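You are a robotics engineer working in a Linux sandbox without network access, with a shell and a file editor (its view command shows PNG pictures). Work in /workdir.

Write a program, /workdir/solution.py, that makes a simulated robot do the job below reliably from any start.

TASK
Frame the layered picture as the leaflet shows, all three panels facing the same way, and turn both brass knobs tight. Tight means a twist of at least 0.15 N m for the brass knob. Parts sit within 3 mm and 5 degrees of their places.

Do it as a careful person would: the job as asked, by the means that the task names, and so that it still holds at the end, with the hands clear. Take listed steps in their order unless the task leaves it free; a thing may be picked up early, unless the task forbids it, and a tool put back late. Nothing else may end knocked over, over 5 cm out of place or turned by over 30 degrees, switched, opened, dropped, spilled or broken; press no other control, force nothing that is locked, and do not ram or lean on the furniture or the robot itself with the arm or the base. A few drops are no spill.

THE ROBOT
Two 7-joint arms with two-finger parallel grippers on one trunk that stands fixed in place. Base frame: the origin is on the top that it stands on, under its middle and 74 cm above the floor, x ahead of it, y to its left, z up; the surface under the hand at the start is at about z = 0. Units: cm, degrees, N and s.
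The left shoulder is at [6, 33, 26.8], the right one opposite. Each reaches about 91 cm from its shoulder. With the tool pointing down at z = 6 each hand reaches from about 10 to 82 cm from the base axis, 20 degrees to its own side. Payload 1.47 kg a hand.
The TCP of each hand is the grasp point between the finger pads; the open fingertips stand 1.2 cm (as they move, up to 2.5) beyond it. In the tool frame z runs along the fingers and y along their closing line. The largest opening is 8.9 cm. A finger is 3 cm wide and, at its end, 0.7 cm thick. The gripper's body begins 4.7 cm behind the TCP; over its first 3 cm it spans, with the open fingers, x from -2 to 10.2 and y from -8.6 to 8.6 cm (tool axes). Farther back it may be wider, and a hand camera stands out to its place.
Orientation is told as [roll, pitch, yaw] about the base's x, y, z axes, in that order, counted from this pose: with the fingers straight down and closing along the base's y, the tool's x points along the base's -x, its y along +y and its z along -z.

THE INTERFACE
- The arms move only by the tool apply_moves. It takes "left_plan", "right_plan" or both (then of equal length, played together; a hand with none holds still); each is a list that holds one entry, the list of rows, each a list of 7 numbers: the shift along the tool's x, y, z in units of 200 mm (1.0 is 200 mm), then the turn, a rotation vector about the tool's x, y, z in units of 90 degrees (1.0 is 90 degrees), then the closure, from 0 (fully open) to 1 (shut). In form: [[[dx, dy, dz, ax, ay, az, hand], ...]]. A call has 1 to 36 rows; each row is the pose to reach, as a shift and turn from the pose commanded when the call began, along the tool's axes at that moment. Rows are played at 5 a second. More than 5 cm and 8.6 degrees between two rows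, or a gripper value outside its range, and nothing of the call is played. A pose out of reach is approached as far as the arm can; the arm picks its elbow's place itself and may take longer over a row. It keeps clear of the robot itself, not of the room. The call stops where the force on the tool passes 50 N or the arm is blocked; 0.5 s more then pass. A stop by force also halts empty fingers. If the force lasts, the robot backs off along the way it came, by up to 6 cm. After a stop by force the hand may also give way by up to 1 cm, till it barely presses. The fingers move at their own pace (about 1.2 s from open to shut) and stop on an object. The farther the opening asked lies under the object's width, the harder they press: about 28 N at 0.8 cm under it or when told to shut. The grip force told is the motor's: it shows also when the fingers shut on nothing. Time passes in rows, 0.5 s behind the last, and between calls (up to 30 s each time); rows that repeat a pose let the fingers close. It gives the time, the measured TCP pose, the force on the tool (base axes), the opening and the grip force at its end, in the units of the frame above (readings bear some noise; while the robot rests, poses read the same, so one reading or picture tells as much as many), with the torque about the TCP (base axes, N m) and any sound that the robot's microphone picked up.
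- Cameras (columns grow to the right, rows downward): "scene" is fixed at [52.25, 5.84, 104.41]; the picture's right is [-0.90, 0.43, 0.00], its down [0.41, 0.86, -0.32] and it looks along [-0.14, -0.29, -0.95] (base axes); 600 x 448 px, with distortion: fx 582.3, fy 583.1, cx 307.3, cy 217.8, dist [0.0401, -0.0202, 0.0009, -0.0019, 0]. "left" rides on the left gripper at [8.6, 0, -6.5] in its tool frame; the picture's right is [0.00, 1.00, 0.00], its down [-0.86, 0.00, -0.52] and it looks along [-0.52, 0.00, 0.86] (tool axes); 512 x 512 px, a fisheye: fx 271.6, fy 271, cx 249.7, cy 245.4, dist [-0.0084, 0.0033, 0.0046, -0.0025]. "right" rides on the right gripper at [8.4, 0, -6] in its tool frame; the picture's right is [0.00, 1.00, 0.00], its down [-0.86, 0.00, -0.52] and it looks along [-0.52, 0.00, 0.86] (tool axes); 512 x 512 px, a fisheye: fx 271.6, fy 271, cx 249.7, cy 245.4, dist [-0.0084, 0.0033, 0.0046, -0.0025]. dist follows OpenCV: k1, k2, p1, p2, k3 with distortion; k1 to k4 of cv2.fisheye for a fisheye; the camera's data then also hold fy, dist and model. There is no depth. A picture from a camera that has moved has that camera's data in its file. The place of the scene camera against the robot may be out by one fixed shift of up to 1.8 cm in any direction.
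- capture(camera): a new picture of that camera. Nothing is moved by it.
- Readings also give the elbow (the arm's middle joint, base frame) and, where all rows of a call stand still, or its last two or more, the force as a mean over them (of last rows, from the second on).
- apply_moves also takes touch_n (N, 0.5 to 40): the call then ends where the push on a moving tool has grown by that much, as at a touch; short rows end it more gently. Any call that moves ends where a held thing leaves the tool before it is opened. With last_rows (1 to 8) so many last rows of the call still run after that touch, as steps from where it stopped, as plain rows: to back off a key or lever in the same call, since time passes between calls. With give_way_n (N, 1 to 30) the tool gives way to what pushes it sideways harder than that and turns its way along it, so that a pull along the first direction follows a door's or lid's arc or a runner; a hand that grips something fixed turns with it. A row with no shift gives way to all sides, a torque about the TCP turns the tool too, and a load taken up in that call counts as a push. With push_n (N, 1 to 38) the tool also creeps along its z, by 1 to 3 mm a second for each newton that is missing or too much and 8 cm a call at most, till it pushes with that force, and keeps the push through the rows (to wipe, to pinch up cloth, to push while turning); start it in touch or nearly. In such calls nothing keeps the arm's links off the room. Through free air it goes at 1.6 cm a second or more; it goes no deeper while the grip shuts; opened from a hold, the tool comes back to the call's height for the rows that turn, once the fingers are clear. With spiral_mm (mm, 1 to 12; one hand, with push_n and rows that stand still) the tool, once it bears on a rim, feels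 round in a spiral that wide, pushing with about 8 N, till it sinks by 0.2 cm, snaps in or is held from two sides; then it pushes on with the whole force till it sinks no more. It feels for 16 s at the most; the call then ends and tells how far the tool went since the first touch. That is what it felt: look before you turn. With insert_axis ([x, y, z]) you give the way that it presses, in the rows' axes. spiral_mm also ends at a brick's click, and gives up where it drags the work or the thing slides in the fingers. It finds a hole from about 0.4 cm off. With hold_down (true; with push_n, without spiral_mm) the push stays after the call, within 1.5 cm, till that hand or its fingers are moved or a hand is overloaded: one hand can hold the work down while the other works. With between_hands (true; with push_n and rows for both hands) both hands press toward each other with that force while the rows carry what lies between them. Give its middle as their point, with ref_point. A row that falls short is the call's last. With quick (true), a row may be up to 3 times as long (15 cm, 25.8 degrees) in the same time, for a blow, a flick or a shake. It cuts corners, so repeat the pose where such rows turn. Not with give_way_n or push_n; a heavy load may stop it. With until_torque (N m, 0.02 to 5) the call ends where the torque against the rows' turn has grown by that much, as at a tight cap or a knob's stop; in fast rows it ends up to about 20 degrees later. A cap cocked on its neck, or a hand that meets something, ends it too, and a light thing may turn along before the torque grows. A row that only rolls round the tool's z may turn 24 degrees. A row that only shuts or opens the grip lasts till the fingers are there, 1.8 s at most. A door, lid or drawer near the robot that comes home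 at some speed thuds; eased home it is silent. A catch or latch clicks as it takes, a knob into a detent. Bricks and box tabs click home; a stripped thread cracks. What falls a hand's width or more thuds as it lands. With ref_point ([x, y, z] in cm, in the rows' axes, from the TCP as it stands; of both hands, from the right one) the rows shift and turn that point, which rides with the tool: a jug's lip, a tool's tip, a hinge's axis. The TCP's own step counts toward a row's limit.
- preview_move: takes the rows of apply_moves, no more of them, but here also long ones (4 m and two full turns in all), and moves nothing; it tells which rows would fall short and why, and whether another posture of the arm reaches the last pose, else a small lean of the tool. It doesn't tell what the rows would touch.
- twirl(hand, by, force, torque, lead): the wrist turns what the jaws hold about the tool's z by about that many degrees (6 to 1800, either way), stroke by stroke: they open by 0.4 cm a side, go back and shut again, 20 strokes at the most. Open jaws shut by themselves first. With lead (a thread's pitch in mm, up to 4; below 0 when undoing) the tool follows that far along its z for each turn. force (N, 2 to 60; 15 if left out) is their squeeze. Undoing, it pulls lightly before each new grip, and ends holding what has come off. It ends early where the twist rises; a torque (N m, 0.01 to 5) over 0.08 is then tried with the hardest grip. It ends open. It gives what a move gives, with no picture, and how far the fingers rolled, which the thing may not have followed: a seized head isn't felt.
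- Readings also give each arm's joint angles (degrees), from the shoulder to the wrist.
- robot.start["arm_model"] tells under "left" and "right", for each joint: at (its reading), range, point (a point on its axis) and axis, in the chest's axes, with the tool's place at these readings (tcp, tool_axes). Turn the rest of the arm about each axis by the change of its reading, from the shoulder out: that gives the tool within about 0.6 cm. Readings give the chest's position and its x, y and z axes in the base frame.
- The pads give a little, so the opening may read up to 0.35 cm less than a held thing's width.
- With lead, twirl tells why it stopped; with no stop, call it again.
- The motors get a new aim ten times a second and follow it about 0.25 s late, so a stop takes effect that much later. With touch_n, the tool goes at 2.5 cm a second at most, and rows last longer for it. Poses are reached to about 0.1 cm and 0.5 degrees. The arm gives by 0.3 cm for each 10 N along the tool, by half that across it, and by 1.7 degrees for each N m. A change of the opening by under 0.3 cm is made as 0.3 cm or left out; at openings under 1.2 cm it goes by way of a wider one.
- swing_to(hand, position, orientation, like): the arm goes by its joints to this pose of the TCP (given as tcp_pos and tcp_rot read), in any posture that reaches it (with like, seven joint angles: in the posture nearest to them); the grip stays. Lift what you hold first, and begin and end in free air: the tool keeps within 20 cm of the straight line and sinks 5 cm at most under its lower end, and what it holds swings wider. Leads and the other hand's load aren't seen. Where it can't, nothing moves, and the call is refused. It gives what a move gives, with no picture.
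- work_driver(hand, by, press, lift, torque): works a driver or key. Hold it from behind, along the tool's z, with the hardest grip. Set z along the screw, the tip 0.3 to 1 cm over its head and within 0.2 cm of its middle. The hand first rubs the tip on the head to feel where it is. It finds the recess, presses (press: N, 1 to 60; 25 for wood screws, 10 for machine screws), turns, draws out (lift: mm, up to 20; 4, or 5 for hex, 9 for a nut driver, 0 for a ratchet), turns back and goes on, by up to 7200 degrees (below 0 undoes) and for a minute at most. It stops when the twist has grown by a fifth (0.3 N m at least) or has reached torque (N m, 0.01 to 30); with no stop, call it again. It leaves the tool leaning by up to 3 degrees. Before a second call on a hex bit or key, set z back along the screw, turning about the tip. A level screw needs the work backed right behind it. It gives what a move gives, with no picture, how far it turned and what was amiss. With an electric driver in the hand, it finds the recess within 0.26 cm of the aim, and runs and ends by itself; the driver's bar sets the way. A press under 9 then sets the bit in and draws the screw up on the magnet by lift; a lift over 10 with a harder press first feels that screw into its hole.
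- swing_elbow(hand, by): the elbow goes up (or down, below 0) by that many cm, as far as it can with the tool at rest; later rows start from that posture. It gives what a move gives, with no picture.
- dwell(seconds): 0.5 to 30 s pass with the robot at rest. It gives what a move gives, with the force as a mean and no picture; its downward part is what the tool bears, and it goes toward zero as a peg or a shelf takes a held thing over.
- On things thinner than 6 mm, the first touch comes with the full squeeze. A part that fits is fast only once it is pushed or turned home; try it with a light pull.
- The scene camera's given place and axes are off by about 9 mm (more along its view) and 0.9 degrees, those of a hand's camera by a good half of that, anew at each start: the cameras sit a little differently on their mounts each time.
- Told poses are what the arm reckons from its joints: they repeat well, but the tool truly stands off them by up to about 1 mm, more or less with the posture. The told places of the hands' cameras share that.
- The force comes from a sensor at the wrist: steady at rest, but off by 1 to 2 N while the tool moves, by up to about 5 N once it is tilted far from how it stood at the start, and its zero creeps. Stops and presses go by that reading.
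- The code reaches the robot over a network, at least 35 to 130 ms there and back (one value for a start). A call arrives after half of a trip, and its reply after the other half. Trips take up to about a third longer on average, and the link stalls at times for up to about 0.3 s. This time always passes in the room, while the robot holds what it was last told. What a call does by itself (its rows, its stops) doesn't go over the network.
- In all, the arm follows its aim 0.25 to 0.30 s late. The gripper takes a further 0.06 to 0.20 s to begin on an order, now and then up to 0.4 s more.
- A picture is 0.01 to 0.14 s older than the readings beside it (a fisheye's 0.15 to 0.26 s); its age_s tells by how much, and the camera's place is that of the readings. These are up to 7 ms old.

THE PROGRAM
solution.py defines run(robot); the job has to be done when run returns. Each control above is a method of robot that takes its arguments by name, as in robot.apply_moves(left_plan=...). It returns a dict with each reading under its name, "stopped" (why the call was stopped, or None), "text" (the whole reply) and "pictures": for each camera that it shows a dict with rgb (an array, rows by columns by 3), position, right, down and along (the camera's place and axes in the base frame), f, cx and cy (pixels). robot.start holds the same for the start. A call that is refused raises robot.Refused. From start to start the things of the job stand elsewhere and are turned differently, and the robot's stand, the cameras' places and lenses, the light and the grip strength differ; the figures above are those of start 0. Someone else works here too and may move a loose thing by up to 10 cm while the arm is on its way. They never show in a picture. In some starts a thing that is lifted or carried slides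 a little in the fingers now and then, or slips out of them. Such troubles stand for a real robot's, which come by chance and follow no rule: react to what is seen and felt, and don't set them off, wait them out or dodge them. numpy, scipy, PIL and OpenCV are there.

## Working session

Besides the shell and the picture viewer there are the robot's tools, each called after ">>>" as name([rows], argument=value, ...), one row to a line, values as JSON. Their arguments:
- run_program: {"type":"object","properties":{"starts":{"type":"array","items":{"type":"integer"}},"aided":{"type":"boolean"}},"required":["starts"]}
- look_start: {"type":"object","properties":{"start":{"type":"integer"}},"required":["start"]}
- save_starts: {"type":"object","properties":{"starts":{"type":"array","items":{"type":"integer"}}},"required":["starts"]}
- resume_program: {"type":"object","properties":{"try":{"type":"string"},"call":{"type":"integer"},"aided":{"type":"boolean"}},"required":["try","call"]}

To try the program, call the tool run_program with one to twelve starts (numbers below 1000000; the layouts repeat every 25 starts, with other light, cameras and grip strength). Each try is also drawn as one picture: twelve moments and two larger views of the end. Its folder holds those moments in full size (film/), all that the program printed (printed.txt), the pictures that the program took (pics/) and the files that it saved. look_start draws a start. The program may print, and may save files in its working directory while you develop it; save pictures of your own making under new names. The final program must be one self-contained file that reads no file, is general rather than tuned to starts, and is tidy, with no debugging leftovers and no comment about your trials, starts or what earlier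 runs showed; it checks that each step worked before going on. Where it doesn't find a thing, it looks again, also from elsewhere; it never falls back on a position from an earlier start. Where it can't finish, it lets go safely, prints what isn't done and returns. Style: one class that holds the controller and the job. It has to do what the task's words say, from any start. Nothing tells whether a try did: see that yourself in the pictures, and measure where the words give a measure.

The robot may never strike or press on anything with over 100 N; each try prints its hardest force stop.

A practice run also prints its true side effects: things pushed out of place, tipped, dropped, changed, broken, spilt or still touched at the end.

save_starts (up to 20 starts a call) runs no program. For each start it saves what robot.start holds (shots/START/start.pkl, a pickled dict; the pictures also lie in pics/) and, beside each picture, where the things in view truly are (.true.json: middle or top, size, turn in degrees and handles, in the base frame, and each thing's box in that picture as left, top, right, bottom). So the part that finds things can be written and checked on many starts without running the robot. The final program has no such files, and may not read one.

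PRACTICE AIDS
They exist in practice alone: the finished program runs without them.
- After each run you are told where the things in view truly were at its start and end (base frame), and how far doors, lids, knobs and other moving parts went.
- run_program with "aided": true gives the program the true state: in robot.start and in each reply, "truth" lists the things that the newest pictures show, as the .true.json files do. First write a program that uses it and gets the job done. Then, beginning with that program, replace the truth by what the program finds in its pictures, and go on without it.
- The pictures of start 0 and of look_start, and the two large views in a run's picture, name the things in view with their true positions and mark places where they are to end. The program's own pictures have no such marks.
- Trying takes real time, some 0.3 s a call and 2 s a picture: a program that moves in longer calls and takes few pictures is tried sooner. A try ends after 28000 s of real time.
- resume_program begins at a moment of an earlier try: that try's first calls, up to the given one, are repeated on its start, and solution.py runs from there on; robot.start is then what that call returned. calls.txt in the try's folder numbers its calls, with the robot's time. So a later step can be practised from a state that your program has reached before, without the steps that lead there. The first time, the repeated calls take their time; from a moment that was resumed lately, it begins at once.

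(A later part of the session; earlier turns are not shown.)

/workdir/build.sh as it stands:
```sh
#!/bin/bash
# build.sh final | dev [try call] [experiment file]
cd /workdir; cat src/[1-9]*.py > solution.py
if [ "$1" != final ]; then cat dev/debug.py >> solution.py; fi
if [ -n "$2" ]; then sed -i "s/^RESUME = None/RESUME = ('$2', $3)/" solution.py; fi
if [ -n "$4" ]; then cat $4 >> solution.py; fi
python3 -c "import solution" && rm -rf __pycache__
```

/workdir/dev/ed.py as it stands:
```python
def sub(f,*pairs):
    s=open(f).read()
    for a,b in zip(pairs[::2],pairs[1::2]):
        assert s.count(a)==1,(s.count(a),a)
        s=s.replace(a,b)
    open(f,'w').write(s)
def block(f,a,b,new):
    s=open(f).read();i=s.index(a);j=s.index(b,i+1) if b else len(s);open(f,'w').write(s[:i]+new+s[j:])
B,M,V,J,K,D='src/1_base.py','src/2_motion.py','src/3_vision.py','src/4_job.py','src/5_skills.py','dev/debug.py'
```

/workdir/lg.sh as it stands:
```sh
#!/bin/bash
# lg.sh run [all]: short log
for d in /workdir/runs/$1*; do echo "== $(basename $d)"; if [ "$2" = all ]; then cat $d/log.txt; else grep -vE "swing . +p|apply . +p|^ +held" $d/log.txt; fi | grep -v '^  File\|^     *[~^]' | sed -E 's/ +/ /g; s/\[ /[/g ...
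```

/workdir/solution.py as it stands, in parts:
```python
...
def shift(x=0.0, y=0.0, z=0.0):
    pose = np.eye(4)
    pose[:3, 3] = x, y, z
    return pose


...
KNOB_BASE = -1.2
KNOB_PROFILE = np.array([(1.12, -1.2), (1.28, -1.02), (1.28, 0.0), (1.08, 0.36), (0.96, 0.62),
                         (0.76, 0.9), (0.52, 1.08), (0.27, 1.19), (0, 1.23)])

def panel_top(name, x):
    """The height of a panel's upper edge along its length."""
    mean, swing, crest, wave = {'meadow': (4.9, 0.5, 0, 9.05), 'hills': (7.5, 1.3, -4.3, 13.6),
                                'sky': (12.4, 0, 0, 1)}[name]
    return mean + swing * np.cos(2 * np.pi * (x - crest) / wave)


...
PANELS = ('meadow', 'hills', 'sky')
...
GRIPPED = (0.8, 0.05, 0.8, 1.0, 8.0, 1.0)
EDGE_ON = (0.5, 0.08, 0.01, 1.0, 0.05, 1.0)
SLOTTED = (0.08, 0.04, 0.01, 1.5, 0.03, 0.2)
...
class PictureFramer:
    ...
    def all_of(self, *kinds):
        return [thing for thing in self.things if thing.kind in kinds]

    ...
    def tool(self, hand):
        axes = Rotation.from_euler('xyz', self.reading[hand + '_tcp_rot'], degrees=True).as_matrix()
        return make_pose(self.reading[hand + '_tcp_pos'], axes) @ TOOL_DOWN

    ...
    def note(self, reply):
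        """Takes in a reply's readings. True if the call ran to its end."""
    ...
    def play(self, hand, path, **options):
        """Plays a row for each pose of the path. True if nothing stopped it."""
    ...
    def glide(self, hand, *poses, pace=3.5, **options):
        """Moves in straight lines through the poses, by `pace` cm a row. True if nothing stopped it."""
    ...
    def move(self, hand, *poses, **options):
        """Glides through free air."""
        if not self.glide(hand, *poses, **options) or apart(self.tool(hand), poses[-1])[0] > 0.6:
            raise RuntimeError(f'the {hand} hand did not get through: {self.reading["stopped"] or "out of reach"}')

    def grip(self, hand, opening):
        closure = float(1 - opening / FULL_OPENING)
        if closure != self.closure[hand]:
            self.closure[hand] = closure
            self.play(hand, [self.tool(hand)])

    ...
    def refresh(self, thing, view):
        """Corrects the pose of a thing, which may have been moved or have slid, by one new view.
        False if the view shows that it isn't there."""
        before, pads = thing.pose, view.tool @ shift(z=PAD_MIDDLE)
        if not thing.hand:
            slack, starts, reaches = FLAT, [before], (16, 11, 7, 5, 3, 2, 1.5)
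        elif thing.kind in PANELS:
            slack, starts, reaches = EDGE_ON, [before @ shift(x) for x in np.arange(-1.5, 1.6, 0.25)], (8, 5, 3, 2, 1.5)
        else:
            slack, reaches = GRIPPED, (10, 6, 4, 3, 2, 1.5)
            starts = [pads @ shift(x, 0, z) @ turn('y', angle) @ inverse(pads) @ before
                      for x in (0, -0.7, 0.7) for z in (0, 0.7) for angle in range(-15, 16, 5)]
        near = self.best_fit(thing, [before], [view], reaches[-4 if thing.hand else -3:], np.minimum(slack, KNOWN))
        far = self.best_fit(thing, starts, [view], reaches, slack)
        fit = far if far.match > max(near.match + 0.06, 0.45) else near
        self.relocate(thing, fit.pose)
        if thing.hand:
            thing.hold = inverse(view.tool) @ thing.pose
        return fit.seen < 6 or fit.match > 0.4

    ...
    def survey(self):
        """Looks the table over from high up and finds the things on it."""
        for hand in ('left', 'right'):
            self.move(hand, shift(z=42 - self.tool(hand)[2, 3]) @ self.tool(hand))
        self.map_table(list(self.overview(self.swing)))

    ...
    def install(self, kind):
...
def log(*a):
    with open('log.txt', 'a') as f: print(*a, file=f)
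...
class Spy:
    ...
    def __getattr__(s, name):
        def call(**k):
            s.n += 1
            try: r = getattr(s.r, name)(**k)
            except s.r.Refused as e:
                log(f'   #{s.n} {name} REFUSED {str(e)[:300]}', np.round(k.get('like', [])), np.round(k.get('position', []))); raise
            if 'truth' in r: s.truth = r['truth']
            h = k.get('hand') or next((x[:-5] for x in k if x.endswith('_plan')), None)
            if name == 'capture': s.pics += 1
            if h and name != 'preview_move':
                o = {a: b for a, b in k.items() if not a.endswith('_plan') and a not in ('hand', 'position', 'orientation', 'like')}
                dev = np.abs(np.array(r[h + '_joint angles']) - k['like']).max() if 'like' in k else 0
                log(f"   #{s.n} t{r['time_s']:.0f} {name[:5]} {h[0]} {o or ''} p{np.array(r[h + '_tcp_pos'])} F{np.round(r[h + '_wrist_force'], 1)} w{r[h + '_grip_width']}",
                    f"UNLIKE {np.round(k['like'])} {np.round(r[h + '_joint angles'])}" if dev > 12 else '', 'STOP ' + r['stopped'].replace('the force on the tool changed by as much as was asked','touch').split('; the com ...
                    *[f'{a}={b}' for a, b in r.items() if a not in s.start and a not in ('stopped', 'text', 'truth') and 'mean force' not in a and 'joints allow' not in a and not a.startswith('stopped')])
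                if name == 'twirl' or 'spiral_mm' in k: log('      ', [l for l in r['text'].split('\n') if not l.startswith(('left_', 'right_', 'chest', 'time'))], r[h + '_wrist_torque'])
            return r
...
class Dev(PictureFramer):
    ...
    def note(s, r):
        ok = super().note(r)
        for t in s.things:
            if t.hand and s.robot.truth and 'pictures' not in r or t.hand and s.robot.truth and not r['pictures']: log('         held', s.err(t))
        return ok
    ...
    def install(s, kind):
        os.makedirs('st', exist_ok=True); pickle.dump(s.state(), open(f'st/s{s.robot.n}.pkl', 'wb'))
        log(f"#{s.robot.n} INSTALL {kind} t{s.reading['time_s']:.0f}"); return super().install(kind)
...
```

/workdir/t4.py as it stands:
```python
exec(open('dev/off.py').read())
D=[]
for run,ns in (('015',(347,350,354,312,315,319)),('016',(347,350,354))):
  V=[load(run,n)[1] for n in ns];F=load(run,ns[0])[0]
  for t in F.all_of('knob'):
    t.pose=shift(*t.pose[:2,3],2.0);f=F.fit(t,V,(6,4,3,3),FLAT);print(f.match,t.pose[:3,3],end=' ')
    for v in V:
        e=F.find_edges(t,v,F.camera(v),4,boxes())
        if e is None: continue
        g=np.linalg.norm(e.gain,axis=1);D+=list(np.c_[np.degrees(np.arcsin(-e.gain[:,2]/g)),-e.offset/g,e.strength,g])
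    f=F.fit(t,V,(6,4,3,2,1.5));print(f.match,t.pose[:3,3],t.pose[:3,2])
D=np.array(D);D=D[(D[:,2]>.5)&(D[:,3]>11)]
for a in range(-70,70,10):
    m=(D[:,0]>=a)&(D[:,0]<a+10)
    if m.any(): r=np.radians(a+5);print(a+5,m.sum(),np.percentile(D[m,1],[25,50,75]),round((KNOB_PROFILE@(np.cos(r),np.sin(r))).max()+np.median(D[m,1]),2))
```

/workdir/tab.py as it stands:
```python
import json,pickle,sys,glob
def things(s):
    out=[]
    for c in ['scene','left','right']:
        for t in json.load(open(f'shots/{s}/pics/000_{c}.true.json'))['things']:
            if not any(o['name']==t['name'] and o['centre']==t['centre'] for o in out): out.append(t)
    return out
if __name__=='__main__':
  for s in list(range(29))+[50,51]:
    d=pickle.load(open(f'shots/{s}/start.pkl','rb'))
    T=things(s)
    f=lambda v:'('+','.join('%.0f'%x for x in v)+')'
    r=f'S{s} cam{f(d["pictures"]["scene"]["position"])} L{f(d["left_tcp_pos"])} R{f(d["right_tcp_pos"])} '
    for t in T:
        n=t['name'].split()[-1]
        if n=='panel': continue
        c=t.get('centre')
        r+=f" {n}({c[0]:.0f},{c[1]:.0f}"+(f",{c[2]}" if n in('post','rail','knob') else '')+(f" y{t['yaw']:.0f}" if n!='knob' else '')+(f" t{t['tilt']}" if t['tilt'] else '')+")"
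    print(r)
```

```bash
cd /workdir && python3 - <<'E'
exec(open('/workdir/dev/ed.py').read())
block(B,"KNOB_PROFILE = ","\n\ndef panel_top","""KNOB_PROFILE = np.array([(1.08, -1.2), (1.28, -0.94), (1.28, 0.1), (1.06, 0.58), (0.93, 0.84),
                         (0.75, 1.04), (0.52, 1.19), (0.27, 1.27), (0, 1.3)])
""")
sub(B,"EDGE_ON = (0.5, 0.08, 0.01, 1.0, 0.05, 1.0)","LEVEL = (0.5, 0.08, 0.01, 1.0, 0.05, 1.0)")
sub(V,'''        elif thing.kind in PANELS:
            slack, starts, reaches = EDGE_ON, [before @ shift(x) for x in np.arange(-1.5, 1.6, 0.25)], (8, 5, 3, 2, 1.5)''',
'''        elif thing.kind in (*PANELS, 'knob'):
            slack, starts, reaches = LEVEL, [before @ shift(x) for x in np.arange(-1.5, 1.6, 0.25)], (8, 5, 3, 2, 1.5)''')
sub(D,"                log(f'   #{s.n} {name} REFUSED","                s.n -= 1; log(f'   #{s.n} {name} REFUSED")
E
python3 t4.py | head -4
cat > dev/e2.py <<'E'
def screw_on(s, knob, hand, tool):
    second=any(t.done for t in s.all_of('knob'))
    def tr():
        u=min((u for u in s.robot.truth if 'knob' in u['name']),key=lambda u:np.linalg.norm(s.tool(hand)[:3,3]-u['centre']));log('   knob',{k:v for k,v in u.items() if k not in('box','size','name')},'dz',(s.tool(hand)-tool)[:3,3],'T',s.reading[hand+'_wrist_torque'])
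    off=shift(.3*second)
    s.glide(hand, off@shift(z=1.5) @ tool)
    s.glide(hand, off@shift(z=-0.3) @ tool, pace=0.12, touch_n=3);tr()
    s.play(hand,[s.tool(hand)]*5,push_n=6,spiral_mm=4);tr()
    knob.hand = None
    for by in (360,720,1800,1800):
        s.note(s.robot.twirl(hand=hand, by=by, force=20, torque=0.25, lead=1.0));tr()
    s.closure[hand] = -1
    s.grip(hand, 5);tr()
    knob.pose=tool@knob.hold;knob.base=s.all_of('plinth')[0]
    s.move(hand, shift(z=6) @ s.tool(hand))
Dev.screw_on=screw_on
def frun(s):
    s.survey()
    for k in ('post','post','rail','knob','knob'): s.install(k)
Dev.run=frun
E
./build.sh dev; cat dev/e2.py >> solution.py; python3 tab.py | cut -c1-200 | head -30
```

```text
0.6684967928094332 [25.56  5.36  2.  ] 0.7217956032666399 [25.56  5.34  2.1 ] [-0.01 -0.06  1.  ]
0.6695495862828369 [24.22 -1.6   2.  ] 0.7149266328453389 [24.25 -1.58  2.06] [0.08 0.02 1.  ]
0.6099566048947938 [25.56  5.33  2.  ] 0.7165971692527481 [25.55  5.35  2.16] [-0.04 -0.09  1.  ]
0.2203236843977443 [24.18 -1.68  2.  ] 0.21244950937193477 [24.09 -1.77  1.9 ] [-0.04  0.01  1.  ]
S0 cam(52,6,104) L(51,-1,32) R(39,-54,31)  plinth(35,-15 y-124) post(16,4,9.4 y129) post(12,-14,8.3 y135) rail(27,7,1.6 y125) knob(14,12,2.0) knob(9,8,2.0) leaflet(37,-56 y135) rack(59,-37 y115) board
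S1 cam(40,9,111) L(46,-1,30) R(42,-51,34)  plinth(41,-22 y-94) post(-2,10,1.2 y140 t88) post(20,-13,1.5 y45 t90) rail(34,-2,1.6 y-128) knob(13,9,2.0) knob(21,4,2.0) leaflet(33,-61 y149) board(22,2 y13
S2 cam(32,-68,110) L(46,-7,27) R(19,-71,30)  plinth(35,-39 y8) post(46,-58,1.5 y-28 t91) post(53,-54,9.1 y16) rail(64,-77,1.6 y158) knob(55,-64,2.0) knob(69,-72,2.0) leaflet(45,-4 y-39) rack(17,-21 y-
S3 cam(34,-111,66) L(39,-7,36) R(45,-49,33)  plinth(26,-36 y66) post(59,-64,1.7 y121 t87) post(57,-44,8.3 y-67) rail(42,-59,1.6 y-59) knob(49,-53,2.0) knob(44,-46,2.0) leaflet(36,-5 y-43) board(48,-55
S4 cam(59,-174,111) L(49,-5,25) R(43,-50,29)  plinth(39,-35 y165) post(68,-69,1.8 y116 t90) post(51,-52,1.8 y-45 t87) rail(46,-71,1.5 y128 t11) knob(46,-59,2.0) knob(56,-60,2.0) leaflet(44,-7 y-44) bo
S5 cam(52,-134,101) L(46,-2,26) R(41,-49,30)  plinth(34,-40 y-147) post(61,-73,1.8 y153 t90) post(64,-53,8.3 y-55) rail(44,-69,1.6 y-29 t8) knob(72,-67,2.0) knob(56,-63,2.0) leaflet(47,-8 y-38) board(
S6 cam(90,-36,85) L(46,-4,23) R(36,-40,34)  plinth(39,-16 y50) post(16,5,9.1 y16) post(8,-15,1.0 y-107 t90) rail(29,6,1.6 y-38) knob(10,8,2.0) knob(34,-7,1.2 t90) leaflet(35,-53 y133) board(22,3 y137)
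S7 cam(95,-35,88) L(39,-5,34) R(34,-51,36)  plinth(40,-25 y10) post(17,16,1.8 y82 t90) post(9,-9,8.3 y165) rail(33,5,1.6 y122) knob(24,-2,2.0) knob(26,5,2.0) leaflet(36,-58 y135) board(23,5 y122)
S8 cam(27,-63,106) L(39,-6,31) R(19,-71,27)  plinth(38,-39 y-6) post(65,-72,1.8 y126 t90) post(61,-51,8.3 y59) rail(55,-79,1.6 y153) knob(56,-68,2.0) knob(49,-55,2.0) leaflet(46,-8 y-35) rack(18,-22 y
S9 cam(31,-63,104) L(39,-5,28) R(37,-52,31)  plinth(34,-41 y56) post(53,-72,3.2 y69 t79) post(68,-56,8.3 y179) rail(50,-75,1.6 y-21) knob(65,-70,2.0) knob(48,-58,2.0) leaflet(50,-6 y-34) rack(16,-20 y
S10 cam(66,-122,43) L(50,-3,25) R(37,-52,35)  plinth(34,-42 y28) post(65,-74,9.1 y4) post(61,-51,1.5 y-144 t90) rail(49,-70,1.6 y-60) knob(61,-76,2.0) knob(55,-61,2.0) leaflet(41,-8 y-48) board(55,-66
S11 cam(34,-106,69) L(39,-6,32) R(38,-47,32)  plinth(29,-32 y82) post(43,-49,1.8 y-66 t90) post(58,-39,1.0 y105 t90) rail(45,-65,1.6 y-42) knob(60,-66,2.0) knob(64,-60,2.0) leaflet(37,-4 y-45) board(5
S12 cam(65,-117,70) L(39,-5,33) R(37,-45,34)  plinth(39,-42 y129) post(73,-65,1.8 y-135 t87) post(63,-52,8.3 y61) rail(51,-75,1.5 y114 t7) knob(68,-69,2.0) knob(57,-67,2.0) leaflet(46,-9 y-48) board(5
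S13 cam(105,-56,61) L(39,-3,28) R(38,-51,29)  plinth(38,-25 y-36) post(19,6,1.8 y-178 t90) post(10,-16,1.0 y48 t90) rail(34,2,1.6 y-44) knob(23,16,2.0) knob(29,-6,1.6 t26) leaflet(32,-58 y138) board(2
S14 cam(40,-122,54) L(46,-2,28) R(36,-52,26)  plinth(42,-40 y147) post(66,-64,3.6 y140 t90) post(67,-51,8.3 y-116) rail(49,-72,1.6 y126) knob(58,-68,2.0) knob(52,-61,2.0) leaflet(41,-6 y-48) board(59,
S15 cam(23,-117,61) L(39,-7,30) R(37,-53,34)  plinth(35,-42 y119) post(45,-61,1.8 y-64 t90) post(58,-47,8.3 y50) rail(55,-75,1.6 y-137) knob(53,-50,1.6 t25) knob(49,-57,2.0) leaflet(41,-8 y-59) rack(1
S16 cam(72,-177,110) L(46,-1,35) R(38,-53,36)  plinth(36,-43 y75) post(72,-68,9.1 y8) post(65,-53,8.3 y136) rail(45,-68,1.6 y159) knob(73,-75,1.2 t90) knob(55,-63,2.0) leaflet(46,-8 y-41) board(56,-66
S17 cam(31,-71,105) L(39,-7,33) R(19,-71,27)  plinth(38,-42 y136) post(69,-70,1.8 y109 t90) post(64,-51,8.3 y16) rail(53,-77,1.6 y-9 t5) knob(46,-63,2.0) knob(50,-57,2.0) leaflet(48,-7 y-26) rack(18,-
S18 cam(143,-10,84) L(39,-4,29) R(40,-46,27)  plinth(43,-22 y8) post(30,-4,1.8 y123 t90) post(13,-14,8.3 y-80) rail(30,8,1.6 y129) knob(5,8,1.2 t101) knob(24,2,2.0) leaflet(30,-56 y143) board(24,3 y12
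S19 cam(70,-133,97) L(46,-7,26) R(37,-52,33)  plinth(41,-48 y31) post(69,-67,1.8 y157 t90) post(68,-44,1.0 y32 t90) rail(51,-70,1.6 y-42) knob(61,-67,2.0) knob(67,-75,1.2 t90) leaflet(49,-8 y-45) boar
S20 cam(95,-33,89) L(46,-2,35) R(42,-49,29)  plinth(39,-27 y110) post(16,-2,3.6 y-40 t90) post(9,-7,8.3 y-53) rail(30,7,1.6 y133) knob(5,5,1.2 t90) knob(27,-4,2.0) leaflet(30,-58 y124) rack(63,-41 y13
S21 cam(111,-29,78) L(46,-2,30) R(40,-44,34)  plinth(38,-24 y144) post(16,19,1.5 y-38 t91) post(15,-17,8.3 y-73) rail(27,9,1.6 y142) knob(7,15,1.2 t90) knob(25,0,2.0) leaflet(40,-57 y133) board(22,3 y
S22 cam(70,-162,133) L(46,-7,26) R(39,-48,36)  plinth(35,-41 y-21) post(66,-71,1.8 y159 t90) post(62,-48,8.3 y-179) rail(57,-77,1.6 y-38) knob(74,-66,2.0) knob(52,-58,2.0) leaflet(40,-8 y-40) rack(17,
S23 cam(76,-21,101) L(46,1,33) R(40,-47,29)  plinth(43,-21 y-11) post(15,1,9.4 y138) post(28,-17,3.2 y-11 t80) rail(22,11,1.6 y174) knob(32,-0,2.0) leaflet(37,-57 y138) rack(62,-42 y109) board(23,3 y1
S24 cam(38,-154,79) L(49,-0,34) R(19,-71,32)  plinth(36,-43 y97) post(68,-70,1.8 y157 t90) post(66,-54,8.3 y161) rail(48,-68,1.6 y-64) knob(76,-68,1.2 t161) knob(58,-62,2.0) leaflet(43,-9 y-57)
S25 cam(54,4,106) L(46,-3,23) R(38,-47,30)  plinth(35,-15 y-124) post(16,4,9.4 y129) post(12,-14,8.3 y135) rail(27,7,1.6 y125) knob(14,12,2.0) knob(9,8,2.0) leaflet(37,-56 y135) board(24,5 y129) rack(
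S26 cam(59,27,140) L(39,-7,35) R(45,-47,27)  plinth(41,-22 y-94) post(-2,10,1.2 y140 t88) post(20,-13,1.5 y45 t90) rail(34,-2,1.6 y-128) knob(13,9,2.0) knob(21,4,2.0) leaflet(33,-61 y149) rack(62,-39 
S27 cam(38,-82,107) L(39,-4,34) R(19,-71,29)  plinth(35,-39 y8) post(46,-58,1.5 y-28 t91) post(53,-54,9.1 y16) rail(64,-77,1.6 y158) knob(55,-64,2.0) knob(69,-72,2.0) leaflet(45,-4 y-39) rack(17,-21 y
S28 cam(64,-107,62) L(39,-7,33) R(34,-53,36)  plinth(26,-36 y66) post(59,-64,1.7 y121 t87) post(57,-44,8.3 y-67) rail(42,-59,1.6 y-59) knob(49,-53,2.0) knob(44,-46,2.0) leaflet(36,-5 y-43) board(48,-5
S50 cam(66,-3,105) L(46,-8,27) R(37,-38,30)  plinth(35,-15 y-124) post(16,4,9.4 y129) post(12,-14,8.3 y135) rail(27,7,1.6 y125) knob(14,12,2.0) knob(9,8,2.0) leaflet(37,-56 y135) rack(59,-37 y115) boa
```

>>> run_program(starts=[0,2,3,10], aided=true)

```text
start 0: the program ran to its end; ended at 713 s after 249 calls; force stops 0; side effects: none; picture: runs/017_start0/film.png
truly, at the start (base frame, cm): picture plinth middle [35.4, -14.7, 1.4], turned -124.0 degrees; frame post middle [15.5, 3.6, 9.4], turned 129.0 degrees; frame post middle [12.0, -13.9, 8.3], turned 135.0 degrees; frame rail middle [27.0, 7.3, 1.6], turned 125.0 degrees; meadow panel middle [59.0, -37.1, 3.7], turned 115.0 degrees; hills panel middle [63.8, -34.9, 5.4], turned 115.0 degrees; sky panel middle [54.3, -39.3, 7.2], turned 115.0 degrees; brass knob middle [14.0, 11.7, 2.0], turned 13.0 degrees; brass knob middle [8.8, 8.5, 2.0], turned 171.0 degrees; leaflet middle [36.6, -56.1, 13.3], turned 135.0 degrees; panel rack middle [59.0, -37.1, 1.2], turned 115.0 degrees; moulding board middle [23.6, 4.6, 1.3], turned 129.0 degrees
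truly, at the end (base frame, cm): picture plinth middle [35.3, -14.7, 1.4], turned -124.0 degrees; frame post middle [40.6, -6.8, 9.6], turned 55.0 degrees; frame post middle [30.1, -22.6, 9.6], turned -125.0 degrees; frame rail middle [35.5, -14.7, 16.1], turned -124.0 degrees; meadow panel middle [59.0, -37.1, 3.7], turned 115.0 degrees; hills panel middle [63.8, -34.9, 5.4], turned 115.0 degrees; sky panel middle [54.3, -39.3, 7.2], turned 115.0 degrees; brass knob middle [40.7, -6.7, 18.1], turned 42.0 degrees; brass knob middle [30.0, -22.7, 18.1], turned 94.0 degrees; moulding board middle [23.6, 4.6, 1.3], turned 129.0 degrees
done 5 calls 249 pics 52 real 1263 cpu 29

start 2: the program ran to its end; ended at 805 s after 332 calls; force stops 0; side effects: none; picture: runs/017_start2/film.png
truly, at the start (base frame, cm): picture plinth middle [35.2, -38.6, 1.4], turned 8.0 degrees; frame post middle [46.0, -57.5, 1.5], turned -28.0 degrees; frame post middle [53.0, -53.6, 9.1], turned 16.0 degrees; frame rail middle [64.0, -77.2, 1.6], turned 158.0 degrees; meadow panel middle [17.0, -21.4, 3.7], turned -41.0 degrees; hills panel middle [13.7, -25.4, 5.4], turned -41.0 degrees; sky panel middle [20.4, -17.5, 7.2], turned -41.0 degrees; brass knob middle [55.4, -63.8, 2.0], turned -23.0 degrees; brass knob middle [68.6, -71.6, 2.0], turned 92.0 degrees; leaflet middle [44.7, -3.6, 13.3], turned -39.0 degrees; panel rack middle [17.0, -21.4, 1.2], turned -41.0 degrees
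truly, at the end (base frame, cm): picture plinth middle [35.2, -38.6, 1.4], turned 8.0 degrees; frame post middle [25.8, -40.0, 9.6], turned -172.0 degrees; frame post middle [44.6, -37.2, 9.6], turned 8.0 degrees; frame rail middle [35.3, -38.7, 16.1], turned 9.0 degrees; meadow panel middle [17.0, -21.4, 3.7], turned -41.0 degrees; hills panel middle [13.7, -25.4, 5.4], turned -41.0 degrees; sky panel middle [20.4, -17.5, 7.2], turned -41.0 degrees; brass knob middle [25.6, -40.0, 18.1], turned 126.0 degrees; brass knob middle [44.8, -37.2, 18.1], turned -149.0 degrees; panel rack middle [17.0, -21.4, 1.2], turned -41.0 degrees; leaflet middle [44.7, -3.6, 13.3], turned -39.0 degrees
the part does not go into its place
the knob slipped out of the fingers
the knob has slid in the fingers
the knob has slid in the fingers
done 5 calls 332 pics 67 real 1454 cpu 43

start 3: the program ran to its end; ended at 320 s after 253 calls; force stops 0; side effects: none; picture: runs/017_start3/film.png
truly, at the start (base frame, cm): picture plinth middle [25.6, -35.8, 1.4], turned 66.0 degrees; frame post middle [59.0, -64.0, 1.7], turned 121.0 degrees; frame post middle [57.1, -44.3, 8.3], turned -67.0 degrees; frame rail middle [41.6, -58.8, 1.6], turned -59.0 degrees; meadow panel middle [13.1, -16.7, 3.7], turned -35.0 degrees; hills panel middle [10.1, -20.9, 5.4], turned -35.0 degrees; sky panel middle [16.1, -12.4, 7.2], turned -35.0 degrees; brass knob middle [49.1, -53.0, 2.0], turned 128.0 degrees; brass knob middle [44.5, -45.6, 2.0], turned 110.0 degrees; leaflet middle [36.1, -5.0, 13.3], turned -43.0 degrees; moulding board middle [48.0, -54.9, 1.3], turned -59.0 degrees; panel rack middle [13.1, -16.7, 1.2], turned -35.0 degrees
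truly, at the end (base frame, cm): picture plinth middle [25.6, -35.8, 1.4], turned 66.0 degrees; frame post middle [21.8, -44.5, 9.6], turned -113.0 degrees; frame post middle [29.5, -27.1, 9.6], turned 66.0 degrees; frame rail middle [25.6, -35.8, 16.1], turned -114.0 degrees; meadow panel middle [13.1, -16.7, 3.7], turned -35.0 degrees; hills panel middle [10.1, -20.9, 5.4], turned -35.0 degrees; sky panel middle [16.1, -12.4, 7.2], turned -35.0 degrees; brass knob middle [49.1, -53.0, 2.0], turned 128.0 degrees; brass knob middle [44.5, -45.6, 2.0], turned 110.0 degrees; moulding board middle [48.0, -54.9, 1.3], turned -59.0 degrees; leaflet middle [36.1, -5.0, 13.3], turned -43.0 degrees; panel rack middle [13.1, -16.7, 1.2], turned -35.0 degrees
the post stuck on its way in
the part does not go into its place
the part does not go into its place
ValueError: no way to take the knob to its place
done 3 calls 253 pics 42 real 573 cpu 31

start 10: the program ran to its end; ended at 796 s after 398 calls; force stops 0; side effects: none; picture: runs/017_start10/film.png
truly, at the start (base frame, cm): picture plinth middle [33.6, -41.5, 1.4], turned 28.0 degrees; frame post middle [64.8, -73.5, 9.1], turned 4.0 degrees; frame post middle [61.2, -51.2, 1.5], turned -144.0 degrees; frame rail middle [48.8, -69.8, 1.6], turned -60.0 degrees; meadow panel middle [20.6, -24.7, 3.7], turned -50.0 degrees; hills panel middle [16.6, -28.0, 5.4], turned -50.0 degrees; sky panel middle [24.6, -21.4, 7.2], turned -50.0 degrees; brass knob middle [60.8, -76.1, 2.0], turned -75.0 degrees; brass knob middle [54.8, -61.1, 2.0], turned -145.0 degrees; leaflet middle [40.6, -8.1, 13.3], turned -48.0 degrees; moulding board middle [55.3, -66.0, 1.3], turned -60.0 degrees; panel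 rack middle [20.6, -24.7, 1.2], turned -50.0 degrees
truly, at the end (base frame, cm): picture plinth middle [33.6, -41.5, 1.4], turned 28.0 degrees; frame post middle [42.0, -36.9, 9.6], turned 28.0 degrees; frame post middle [25.3, -46.0, 9.6], turned -152.0 degrees; frame rail middle [33.6, -41.6, 16.1], turned -152.0 degrees; meadow panel middle [20.6, -24.7, 3.7], turned -50.0 degrees; hills panel middle [16.6, -28.0, 5.4], turned -50.0 degrees; sky panel middle [24.6, -21.4, 7.2], turned -50.0 degrees; brass knob middle [42.1, -36.8, 18.1], turned -79.0 degrees; brass knob middle [25.1, -46.0, 18.2], turned -81.0 degrees; panel rack middle [20.6, -24.7, 1.2], turned -50.0 degrees; leaflet middle [40.6, -8.1, 13.3], turned -48.0 degrees
the part does not go into its place
the part does not go into its place
the part does not go into its place
the part does not go into its place
done 5 calls 398 pics 56 real 1477 cpu 34
```

```bash
cd /workdir; ./lg.sh 017_start0 | sed -n '/INSTALL knob/,$p' | cut -c1-420; grep -A1 twirl runs/017_start0/log.txt | head -12 | cut -c1-900
```

```text
#167 INSTALL knob t239
 #175 examine knob True m0.73 lead0.0 [14.05 11.67 2.04] err[0.05 -0.03 0.04] tilt 0.0/0
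 #175 pick knob right cost0.0 lean0 [78. 7. 1. 130. -0. 42. 48.] grasp [-0. 0. 1.65] [0. 0. -1.]
 #183 refresh knob True m0.61 seen14 [0.01 -0.02 -0. -0. 0. 0.] err[0.07 -0.04 0.04] tilt 0.0/0
 #185 t268 apply r {'touch_n': 5} p[14.06 11.65 3.69] F[-0.2 0.1 0.3] w3.94 
 #187 t270 apply r {'touch_n': 12} p[14.04 11.62 4.41] F[0. -0.1 -0.7] w2.61 
 #188 put knob final=True cost0.9 lean0 [49. -7. -12. 121. -2. 67. -48.]
 #191 refresh knob True m0.72 seen11 [-0.03 0.03 -0. 0. 0. -0.] err[0.05 0.07 0.02] tilt 0.4/0
 #191 refresh plinth True m0.69 seen95 [-0. 0.04 -0. -0. 0.01 0.19] err[-0.11 0.03 -0.01] tilt 0.0/0
 #194 refresh knob True m0.66 seen11 [-0. 0.01 -0. -0. 0. -0.] err[-0. -0.02 -0.] tilt 0.1/0
 #194 refresh plinth True m0.69 seen97 [-0.05 -0.04 -0. -0. 0. -0.06] err[-0.1 -0.03 -0.01] tilt 0.0/0
 #197 t283 apply r {'touch_n': 3} p[40.67 -6.71 20.41] F[0. 0.1 0.8] w2.61 STOP row 10: touch
 knob {'centre': [40.7, -6.7, 18.7], 'yaw': 67.0, 'tilt': 0, 'foot_top_z': [17.5, 20.0]} dz [0.03 0. 0.7] T [0.01, 0.0, 0.0]
 #198 t300 apply r {'push_n': 6, 'spiral_mm': 4} p[40.75 -6.64 20.19] F[-0.7 -0.2 4.5] w2.61 the right tool went since the first touch=[0.05, 0.04, -0.2]
 ["right joints allow a turn about the tool's z of: [220.0, -130.0]", 'the right tool went since the first touch: [0.05, 0.04, -0.2]'] [0.02, 0.1, 0.0]
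 knob {'centre': [40.8, -6.6, 18.7], 'yaw': 67.0, 'tilt': 0, 'foot_top_z': [17.5, 20.0]} dz [0.11 0.07 0.48] T [0.02, 0.1, 0.0]
 #199 t320 twirl r {'by': 360, 'force': 20, 'torque': 0.25, 'lead': 1.0} p[40.76 -6.66 20.11] F[-0.5 -0.1 0.1] w3.94 fingers rolled=360.0 strokes=3
 ['fingers rolled: 360.0', 'strokes: 3'] [-0.01, -0.06, 0.0]
 knob {'centre': [40.7, -6.7, 18.6], 'yaw': 67.0, 'tilt': 0, 'foot_top_z': [17.4, 19.8]} dz [0.12 0.05 0.4] T [-0.01, -0.06, 0.0]
 #200 t372 twirl r {'by': 720, 'force': 20, 'torque': 0.25, 'lead': 1.0} p[40.66 -6.53 19.95] F[-0.3 0.1 0.2] w3.94 fingers rolled=720.0 strokes=5
 ['fingers rolled: 720.0', 'strokes: 5'] [-0.03, -0.02, 0.0]
 knob {'centre': [40.8, -6.7, 18.4], 'yaw': 67.0, 'tilt': 0, 'foot_top_z': [17.2, 19.6]} dz [0.02 0.18 0.24] T [-0.03, -0.02, 0.0]
 #201 t434 twirl r {'by': 1800, 'force': 20, 'torque': 0.25, 'lead': 1.0} p[40.73 -6.55 19.79] F[-0.2 0.1 0.4] w3.94 fingers rolled=920.0 strokes=6
 ['fingers rolled: 920.0', 'strokes: 6'] [-0.03, -0.02, -0.01]
 knob {'centre': [40.8, -6.7, 18.2], 'yaw': -131.0, 'tilt': 0, 'foot_top_z': [16.9, 19.4]} dz [0.09 0.16 0.08] T [-0.03, -0.02, -0.01]
 #202 t468 twirl r {'by': 1800, 'force': 20, 'torque': 0.25, 'lead': 1.0} p[40.74 -6.59 19.74] F[-0.1 0.1 0.1] w3.94 STOP the twist at the wrist rose to the torque asked for fingers rolled=183.0 strokes=4
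 ['fingers rolled: 183.0', 'strokes: 4', 'stopped: the twist at the wrist rose to the torque asked for'] [-0.02, -0.01, -0.01]
 knob {'centre': [40.7, -6.7, 18.1], 'yaw': 42.0, 'tilt': 0, 'foot_top_z': [16.9, 19.3]} dz [0.1 0.12 0.03] T [-0.02, -0.01, -0.01]
 knob {'centre': [40.7, -6.7, 18.1], 'yaw': 42.0, 'tilt': 0, 'foot_top_z': [16.9, 19.3]} dz [0.1 0.12 0.02] T [-0.03, -0.03, 0.0]
 #210 examine knob True m0.76 lead0.0 [40.76 -6.61 18.06] err[0.06 0.09 -0.04] tilt 0.0/0
#210 INSTALL knob t478
 #216 examine knob True m0.63 lead0.0 [8.78 8.46 2.04] err[-0.02 -0.04 0.04] tilt 0.0/0
 #216 pick knob right cost0.1 lean0 [74. 1. 12. 138. -0. 41. 53.] grasp [-0. 0. 1.65] [0. 0. -1.]
 #220 refresh knob True m0.60 seen14 [-0. -0.03 -0. 0. -0. 0.] err[0.01 -0.06 0.04] tilt 0.0/0
 #222 t496 apply r {'touch_n': 5} p[8.8 8.47 3.74] F[0. 0.2 0.2] w3.94 
 #224 t498 apply r {'touch_n': 12} p[8.78 8.44 4.43] F[0. 0.1 -0.7] w2.54 
 #225 put knob final=True cost1.5 lean0 [-28. -58. 36. 147. 30. 85. 25.]
 #230 refresh knob True m0.68 seen11 [-0.02 0. 0. 0. 0. 0.] err[0.05 -0. 0.01] tilt 0.3/1
 #230 refresh plinth True m0.64 seen133 [0.08 -0. -0.01 0.01 -0. 0.31] err[-0.05 0.09 -0.02] tilt 0.0/0
 #233 refresh knob True m0.59 seen11 [0.01 -0.01 0. 0. 0. 0.] err[0.03 -0.04 -0.03] tilt 0.2/1
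 #233 refresh plinth True m0.64 seen125 [-0.03 0.01 -0.01 0.01 -0.01 -0.07] err[-0.08 0.07 -0.03] tilt 0.0/0
 #236 t513 apply r {'touch_n': 3} p[30.31 -22.71 20.85] F[-0.2 0.1 0.5] w2.54 STOP row 6: touch
 knob {'centre': [30.3, -22.7, 19.1], 'yaw': 105.0, 'tilt': 0, 'foot_top_z': [17.9, 20.4]} dz [0.33 -0.02 1.11] T [0.01, 0.02, -0.01]
 #237 t530 apply r {'push_n': 6, 'spiral_mm': 4} p[29.94 -22.18 20.34] F[-2.4 -4.8 6.6] w2.5 the right tool went since the first touch=[-0.41, 0.49, -0.48]
 ["right joints allow a turn about the tool's z of: [140.0, -300.0]", 'the right tool went since the first touch: [-0.41, 0.49, -0.48]'] [-0.28, 0.16, -0.03]
 knob {'centre': [29.9, -22.2, 18.8], 'yaw': 111.0, 'tilt': 2, 'foot_top_z': [17.5, 20.1]} dz [-0.04 0.51 0.6] T [-0.28, 0.16, -0.03]
 #238 t560 twirl r {'by': 360, 'force': 20, 'torque': 0.25, 'lead': 1.0} p[29.83 -22.42 20.38] F[0. 0.1 0.3] w3.78 fingers rolled=360.0 strokes=4
 ['fingers rolled: 360.0', 'strokes: 4'] [-0.03, 0.01, 0.0]
 knob {'centre': [30.1, -22.6, 18.6], 'yaw': 111.0, 'tilt': 1, 'foot_top_z': [17.4, 19.9]} dz [-0.15 0.27 0.64] T [-0.03, 0.01, 0.0]
 #239 t612 twirl r {'by': 720, 'force': 20, 'torque': 0.25, 'lead': 1.0} p[29.84 -22.48 20.29] F[0.1 0.1 0.2] w3.78 fingers rolled=720.0 strokes=6
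 ['fingers rolled: 720.0', 'strokes: 6'] [-0.03, 0.02, 0.0]
 knob {'centre': [30.0, -22.6, 18.4], 'yaw': 111.0, 'tilt': 1, 'foot_top_z': [17.2, 19.7]} dz [-0.14 0.21 0.55] T [-0.03, 0.02, 0.0]
 #240 t678 twirl r {'by': 1800, 'force': 20, 'torque': 0.25, 'lead': 1.0} p[29.9 -22.7 20.13] F[0. -0.1 0.] w3.78 fingers rolled=1050.0 strokes=7
 ['fingers rolled: 1050.0', 'strokes: 7'] [0.0, 0.02, 0.01]
 knob {'centre': [29.9, -22.7, 18.1], 'yaw': 141.0, 'tilt': 0, 'foot_top_z': [16.9, 19.4]} dz [-0.08 -0.01 0.39] T [0.0, 0.02, 0.01]
 #241 t703 twirl r {'by': 1800, 'force': 20, 'torque': 0.25, 'lead': 1.0} p[29.91 -22.73 20.12] F[0.2 -0.1 0.1] w3.82 STOP the twist at the wrist rose to the torque asked for fingers rolled=51.0 strokes=2
 ['fingers rolled: 51.0', 'strokes: 2', 'stopped: the twist at the wrist rose to the torque asked for'] [-0.01, 0.04, 0.0]
 knob {'centre': [30.0, -22.7, 18.1], 'yaw': 94.0, 'tilt': 0, 'foot_top_z': [16.9, 19.3]} dz [-0.07 -0.04 0.38] T [-0.01, 0.04, 0.0]
 knob {'centre': [30.0, -22.7, 18.1], 'yaw': 94.0, 'tilt': 0, 'foot_top_z': [16.9, 19.3]} dz [-0.07 -0.04 0.37] T [0.0, 0.06, 0.0]
 #249 examine knob True m0.66 lead0.0 [29.93 -22.7 18.01] err[-0.07 0. -0.09] tilt 0.0/0
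!! done 5 calls 249 pics 52 real 1263 cpu 29
   #199 t320 twirl r {'by': 360, 'force': 20, 'torque': 0.25, 'lead': 1.0} p[40.76 -6.66 20.11] F[-0.5 -0.1  0.1] w3.94   fingers rolled=360.0 strokes=3
       ['fingers rolled: 360.0', 'strokes: 3'] [-0.01, -0.06, 0.0]
--
   #200 t372 twirl r {'by': 720, 'force': 20, 'torque': 0.25, 'lead': 1.0} p[40.66 -6.53 19.95] F[-0.3  0.1  0.2] w3.94   fingers rolled=720.0 strokes=5
       ['fingers rolled: 720.0', 'strokes: 5'] [-0.03, -0.02, 0.0]
--
   #201 t434 twirl r {'by': 1800, 'force': 20, 'torque': 0.25, 'lead': 1.0} p[40.73 -6.55 19.79] F[-0.2  0.1  0.4] w3.94   fingers rolled=920.0 strokes=6
       ['fingers rolled: 920.0', 'strokes: 6'] [-0.03, -0.02, -0.01]
--
   #202 t468 twirl r {'by': 1800, 'force': 20, 'torque': 0.25, 'lead': 1.0} p[40.74 -6.59 19.74] F[-0.1  0.1  0.1] w3.94  STOP the twist at the wrist rose to the torque asked for fingers rolled=183.0 strokes=4
       ['fingers rolled: 183.0', 'strokes: 4', 'stopped: the twist at the wrist rose to the torque asked for'] [-0.02, -0.01, -0.01]
--
```

```bash
cd /workdir && cat > lg.sh <<'E'
#!/bin/bash
# lg.sh run [all|mid]: short log
for d in /workdir/runs/$1*; do echo "== $(basename $d)"; if [ "$2" = all ]; then cat $d/log.txt; elif [ "$2" = mid ]; then grep -vE "swing . +p|apply . +p|^ +held|^ +\[" $d/log.txt; else grep -vE " swing | apply |REFUSED|^ +held|^ +\[| twirl " $d/log.txt; fi | grep -v '^  File\|^     *[~^]' | sed -E 's/ +/ /g; s/\[ /[/g; s/ \]/]/g; s/stopped in row/row/; s/ \((right|left) hand\)//; s/-?0\.( |\])/0\1/g; s/([ [-])0\./\1./g; s/ True//; s/refresh/ref/' | cut -c1-230; done
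E
./lg.sh 017_start3 | head -60;  ./lg.sh 017_start10 | grep -B7 '!! the' | head -50
```

```text
== 017_start3
#30 INSTALL post t33
 calibrated right [9.06 .45 -6.57] err[.04 .01 0] tilt .0/0
 #51 examine post m0.67 lead33.3 [59.04 -63.96 1.65] err[.04 .04 -.05] tilt 86.8/87
 #51 pick post right cost1.4 lean27 [-11. 53. -10 62. -16. 81. 111.] grasp [2.27 0 9.69] [-.87 0 -.5]
 #55 ref post m0.60 seen72 [.01 .02 -.01 .22 -.02 .01] err[.03 .03 -.05] tilt 86.8/87
 #60 put post final=True cost1.1 lean60 [5. -26. 17. 160 -33. 91. -34.]
 #64 ref post m0.74 seen64 [.08 -.21 -.04 -.86 .08 .13] err[.06 .12 -.07] tilt .6/1
 #64 ref plinth m0.86 seen52 [.18 -.05 -.01 0 -.01 .14] err[.17 .15 -.01] tilt .0/0
 #67 ref post m0.78 seen64 [.01 0 0 -.01 -.06 .03] err[.06 .12 -.05] tilt .3/0
 #67 ref plinth m0.86 seen57 [-.04 0 -.01 0 -.01 -.02] err[.15 .11 -.03] tilt .0/0
!! the post stuck on its way in
 #78 put post final=True cost1.0 lean60 [10 -25. 12. 160 -34. 92. -33.]
 #81 ref post m0.70 seen64 [.03 .03 0 .16 -.12 -.05] err[.11 .09 -.09] tilt .2/1
 #81 ref plinth m0.87 seen51 [.05 -.03 -.01 0 -.01 .03] err[.2 .14 -.03] tilt .0/0
 #84 ref post m0.75 seen64 [.01 0 .01 0 -.12 -.01] err[.06 .13 -.03] tilt .2/0
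 #84 ref plinth m0.84 seen57 [-.09 .02 -.01 0 0 -.07] err[.14 .08 -.04] tilt .0/0
!! the part does not go into its place
 #118 put post final=True cost1.1 lean60 [8. -25. 14. 160 -34. 92. -34.]
 #121 ref post m0.69 seen64 [.01 0 -.01 .04 -.01 -.07] err[.06 .12 -.03] tilt .2/0
 #121 ref plinth m0.91 seen52 [.01 0 0 0 0 -.02] err[.15 .08 -.05] tilt .0/0
 #124 ref post m0.71 seen64 [.02 0 0 0 -.09 0] err[.09 .17 0] tilt .4/1
 #124 ref plinth m0.80 seen57 [0 .01 -.01 0 0 .08] err[.14 .09 -.06] tilt .0/0
!! the part does not go into its place
 #158 put post final=True cost1.1 lean60 [7. -25. 15. 160 -34. 91. -34.]
 #161 ref post m0.70 seen64 [.01 .01 -.01 .05 -.08 -.06] err[.06 .12 .02] tilt .2/1
 #161 ref plinth m0.93 seen52 [.01 -.01 0 0 0 -.11] err[.15 .09 -.06] tilt .0/0
 #164 ref post m0.75 seen64 [.04 0 0 .01 -.3 -.07] err[.06 .12 -.06] tilt .5/1
 #164 ref plinth m0.82 seen57 [-.02 .02 -.01 0 0 .04] err[.13 .09 -.07] tilt .0/0
 #180 examine post m0.65 lead8.8 [21.88 -44.43 9.6] err[.08 .07 0] tilt .0/0
#180 INSTALL post t221
 #186 examine post m0.67 lead9.2 [57.21 -44.29 8.26] err[.11 .01 -.04] tilt .2/0
 #186 pick post right cost0.2 lean15 [-19. 20 2. 96. 11. 74. -134.] grasp [-.01 0 11.3] [.26 0 -.97]
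 #189 ref post m0.70 seen41 [.02 .06 0 0 0 .04] err[.06 .01 -.04] tilt .2/0
 #194 put post final=True cost0.3 lean15 [25. -36. -1. 152. -11. 75. 142.]
 #197 ref post m0.80 seen44 [-.02 .03 .03 .17 -.16 -.02] err[.02 .02 .03] tilt .1/0
 #197 ref plinth m0.84 seen88 [-.07 .1 0 0 0 .04] err[0 -.03 -.06] tilt .0/0
 #200 ref post m0.70 seen44 [.03 .01 0 .07 -.1 -.05] err[-.01 .04 .08] tilt .2/0
 #200 ref plinth m0.78 seen87 [.03 .03 .01 0 0 0] err[-.01 0 -.06] tilt .0/0
 #213 examine post m0.80 lead7.7 [29.44 -27.11 9.62] err[-.06 -.01 .02] tilt .2/0
#213 INSTALL rail t269
 #219 examine rail m0.91 lead0.0 [41.57 -58.79 1.65] err[-.03 .01 .05] tilt .7/0
 #219 pick rail right cost0.7 lean1 [-35. 5. -1. 133. -1. 41. 24.] grasp [0 0 1.83] [0 0 -1.]
 #222 ref rail m0.91 seen83 [-.03 -.04 0 0 0 -.1] err[.01 .01 .05] tilt .7/0
 #227 put rail final=True cost0.5 lean0 [-11. -60 2. 156. 2. 84. 104.]
 #230 ref rail m0.75 seen71 [0 -.01 -.02 .04 -.19 -.03] err[-.01 -.07 .05] tilt .6/1
 #230 ref plinth m0.00 seen0 [0 0 0 0 0 0] err[-.03 -.01 -.06] tilt .0/0
 #233 ref rail m0.79 seen71 [0 0 0 -.03 -.04 0] err[0 -.07 .03] tilt .2/1
 #233 ref plinth m0.00 seen0 [0 0 0 0 0 0] err[-.03 -.01 -.06] tilt .0/0
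 #246 examine rail m0.67 lead0.0 [25.51 -35.82 16.25] err[-.09 -.02 .15] tilt 2.2/0
#246 INSTALL knob t312
 #253 examine knob m0.62 lead0.0 [44.55 -45.7 1.94] err[.05 -.1 -.06] tilt .0/0
Traceback (most recent call last):
ValueError: no way to take the knob to its place

!! ValueError: no way to take the knob to its place
 #48 pick post right cost1.9 lean18 [-22. 51. 6. 62. -4. 86. 40] grasp [2.14 0 6.52] [-.97 0 -.26]
 #52 ref post m0.57 seen67 [.01 -.04 -.03 -.21 -.04 0] err[0 0 .02] tilt 90.0/90
 #57 put post final=True cost2.0 lean75 [45. 24. -46. 130 -20 98. 152.]
 #61 ref post m0.55 seen62 [.04 .04 .01 .14 .11 -.02] err[.06 0 -.04] tilt .2/0
 #61 ref plinth m0.78 seen33 [.08 -.01 0 0 0 .11] err[.07 .05 0] tilt .0/0
 #64 ref post m0.53 seen62 [.02 0 0 .01 -.07 -.05] err[.11 .05 0] tilt .2/0
 #64 ref plinth m0.62 seen14 [.03 0 0 0 0 .08] err[.09 .07 0] tilt .0/0
!! the part does not go into its place
 #98 put post final=True cost2.1 lean75 [46. 24. -47. 130 -20 98. 152.]
 #101 ref post m0.58 seen61 [.19 -.07 -.4 -.44 -2.69 .03] err[.03 .05 -.02] tilt 2.8/3
 #101 ref plinth m0.82 seen27 [0 .01 0 0 0 -.08] err[.09 .07 0] tilt .0/0
 #104 ref post m0.62 seen61 [0 -.01 0 -.02 -.02 -.03] err[.05 .04 .03] tilt .1/0
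 #104 ref plinth m0.63 seen14 [-.19 -.01 0 0 0 -.44] err[-.08 -.03 0] tilt .0/0
!! the part does not go into its place
 #138 put post final=True cost2.0 lean78 [43. 26. -44. 129. -20 100 152.]
 #141 ref post m0.59 seen61 [.01 0 -.01 0 -.04 .04] err[.03 .03 -.04] tilt .2/0
 #141 ref plinth m0.86 seen37 [.14 -.05 0 0 0 .26] err[.07 0 -.01] tilt .0/0
 #144 ref post m0.60 seen61 [0 0 0 -.02 .03 0] err[.11 .03 -.06] tilt .3/0
 #144 ref plinth m0.65 seen14 [-.19 .08 0 0 0 .13] err[-.13 -.02 -.01] tilt .0/0
!! the part does not go into its place
 #178 put post final=True cost2.0 lean78 [44. 26. -44. 129. -21. 100 152.]
 #181 ref post m0.62 seen61 [.01 0 0 -.01 -.03 .05] err[.09 .06 -.03] tilt .2/0
 #181 ref plinth m0.88 seen38 [.22 -.01 0 0 0 .17] err[.06 .07 -.01] tilt .0/0
 #184 ref post m0.63 seen61 [-.01 0 0 .01 .04 .04] err[.04 .03 .03] tilt .4/0
 #184 ref plinth m0.64 seen14 [-.2 -.02 0 0 0 -.18] err[-.1 -.04 -.01] tilt .0/0
!! the part does not go into its place
```

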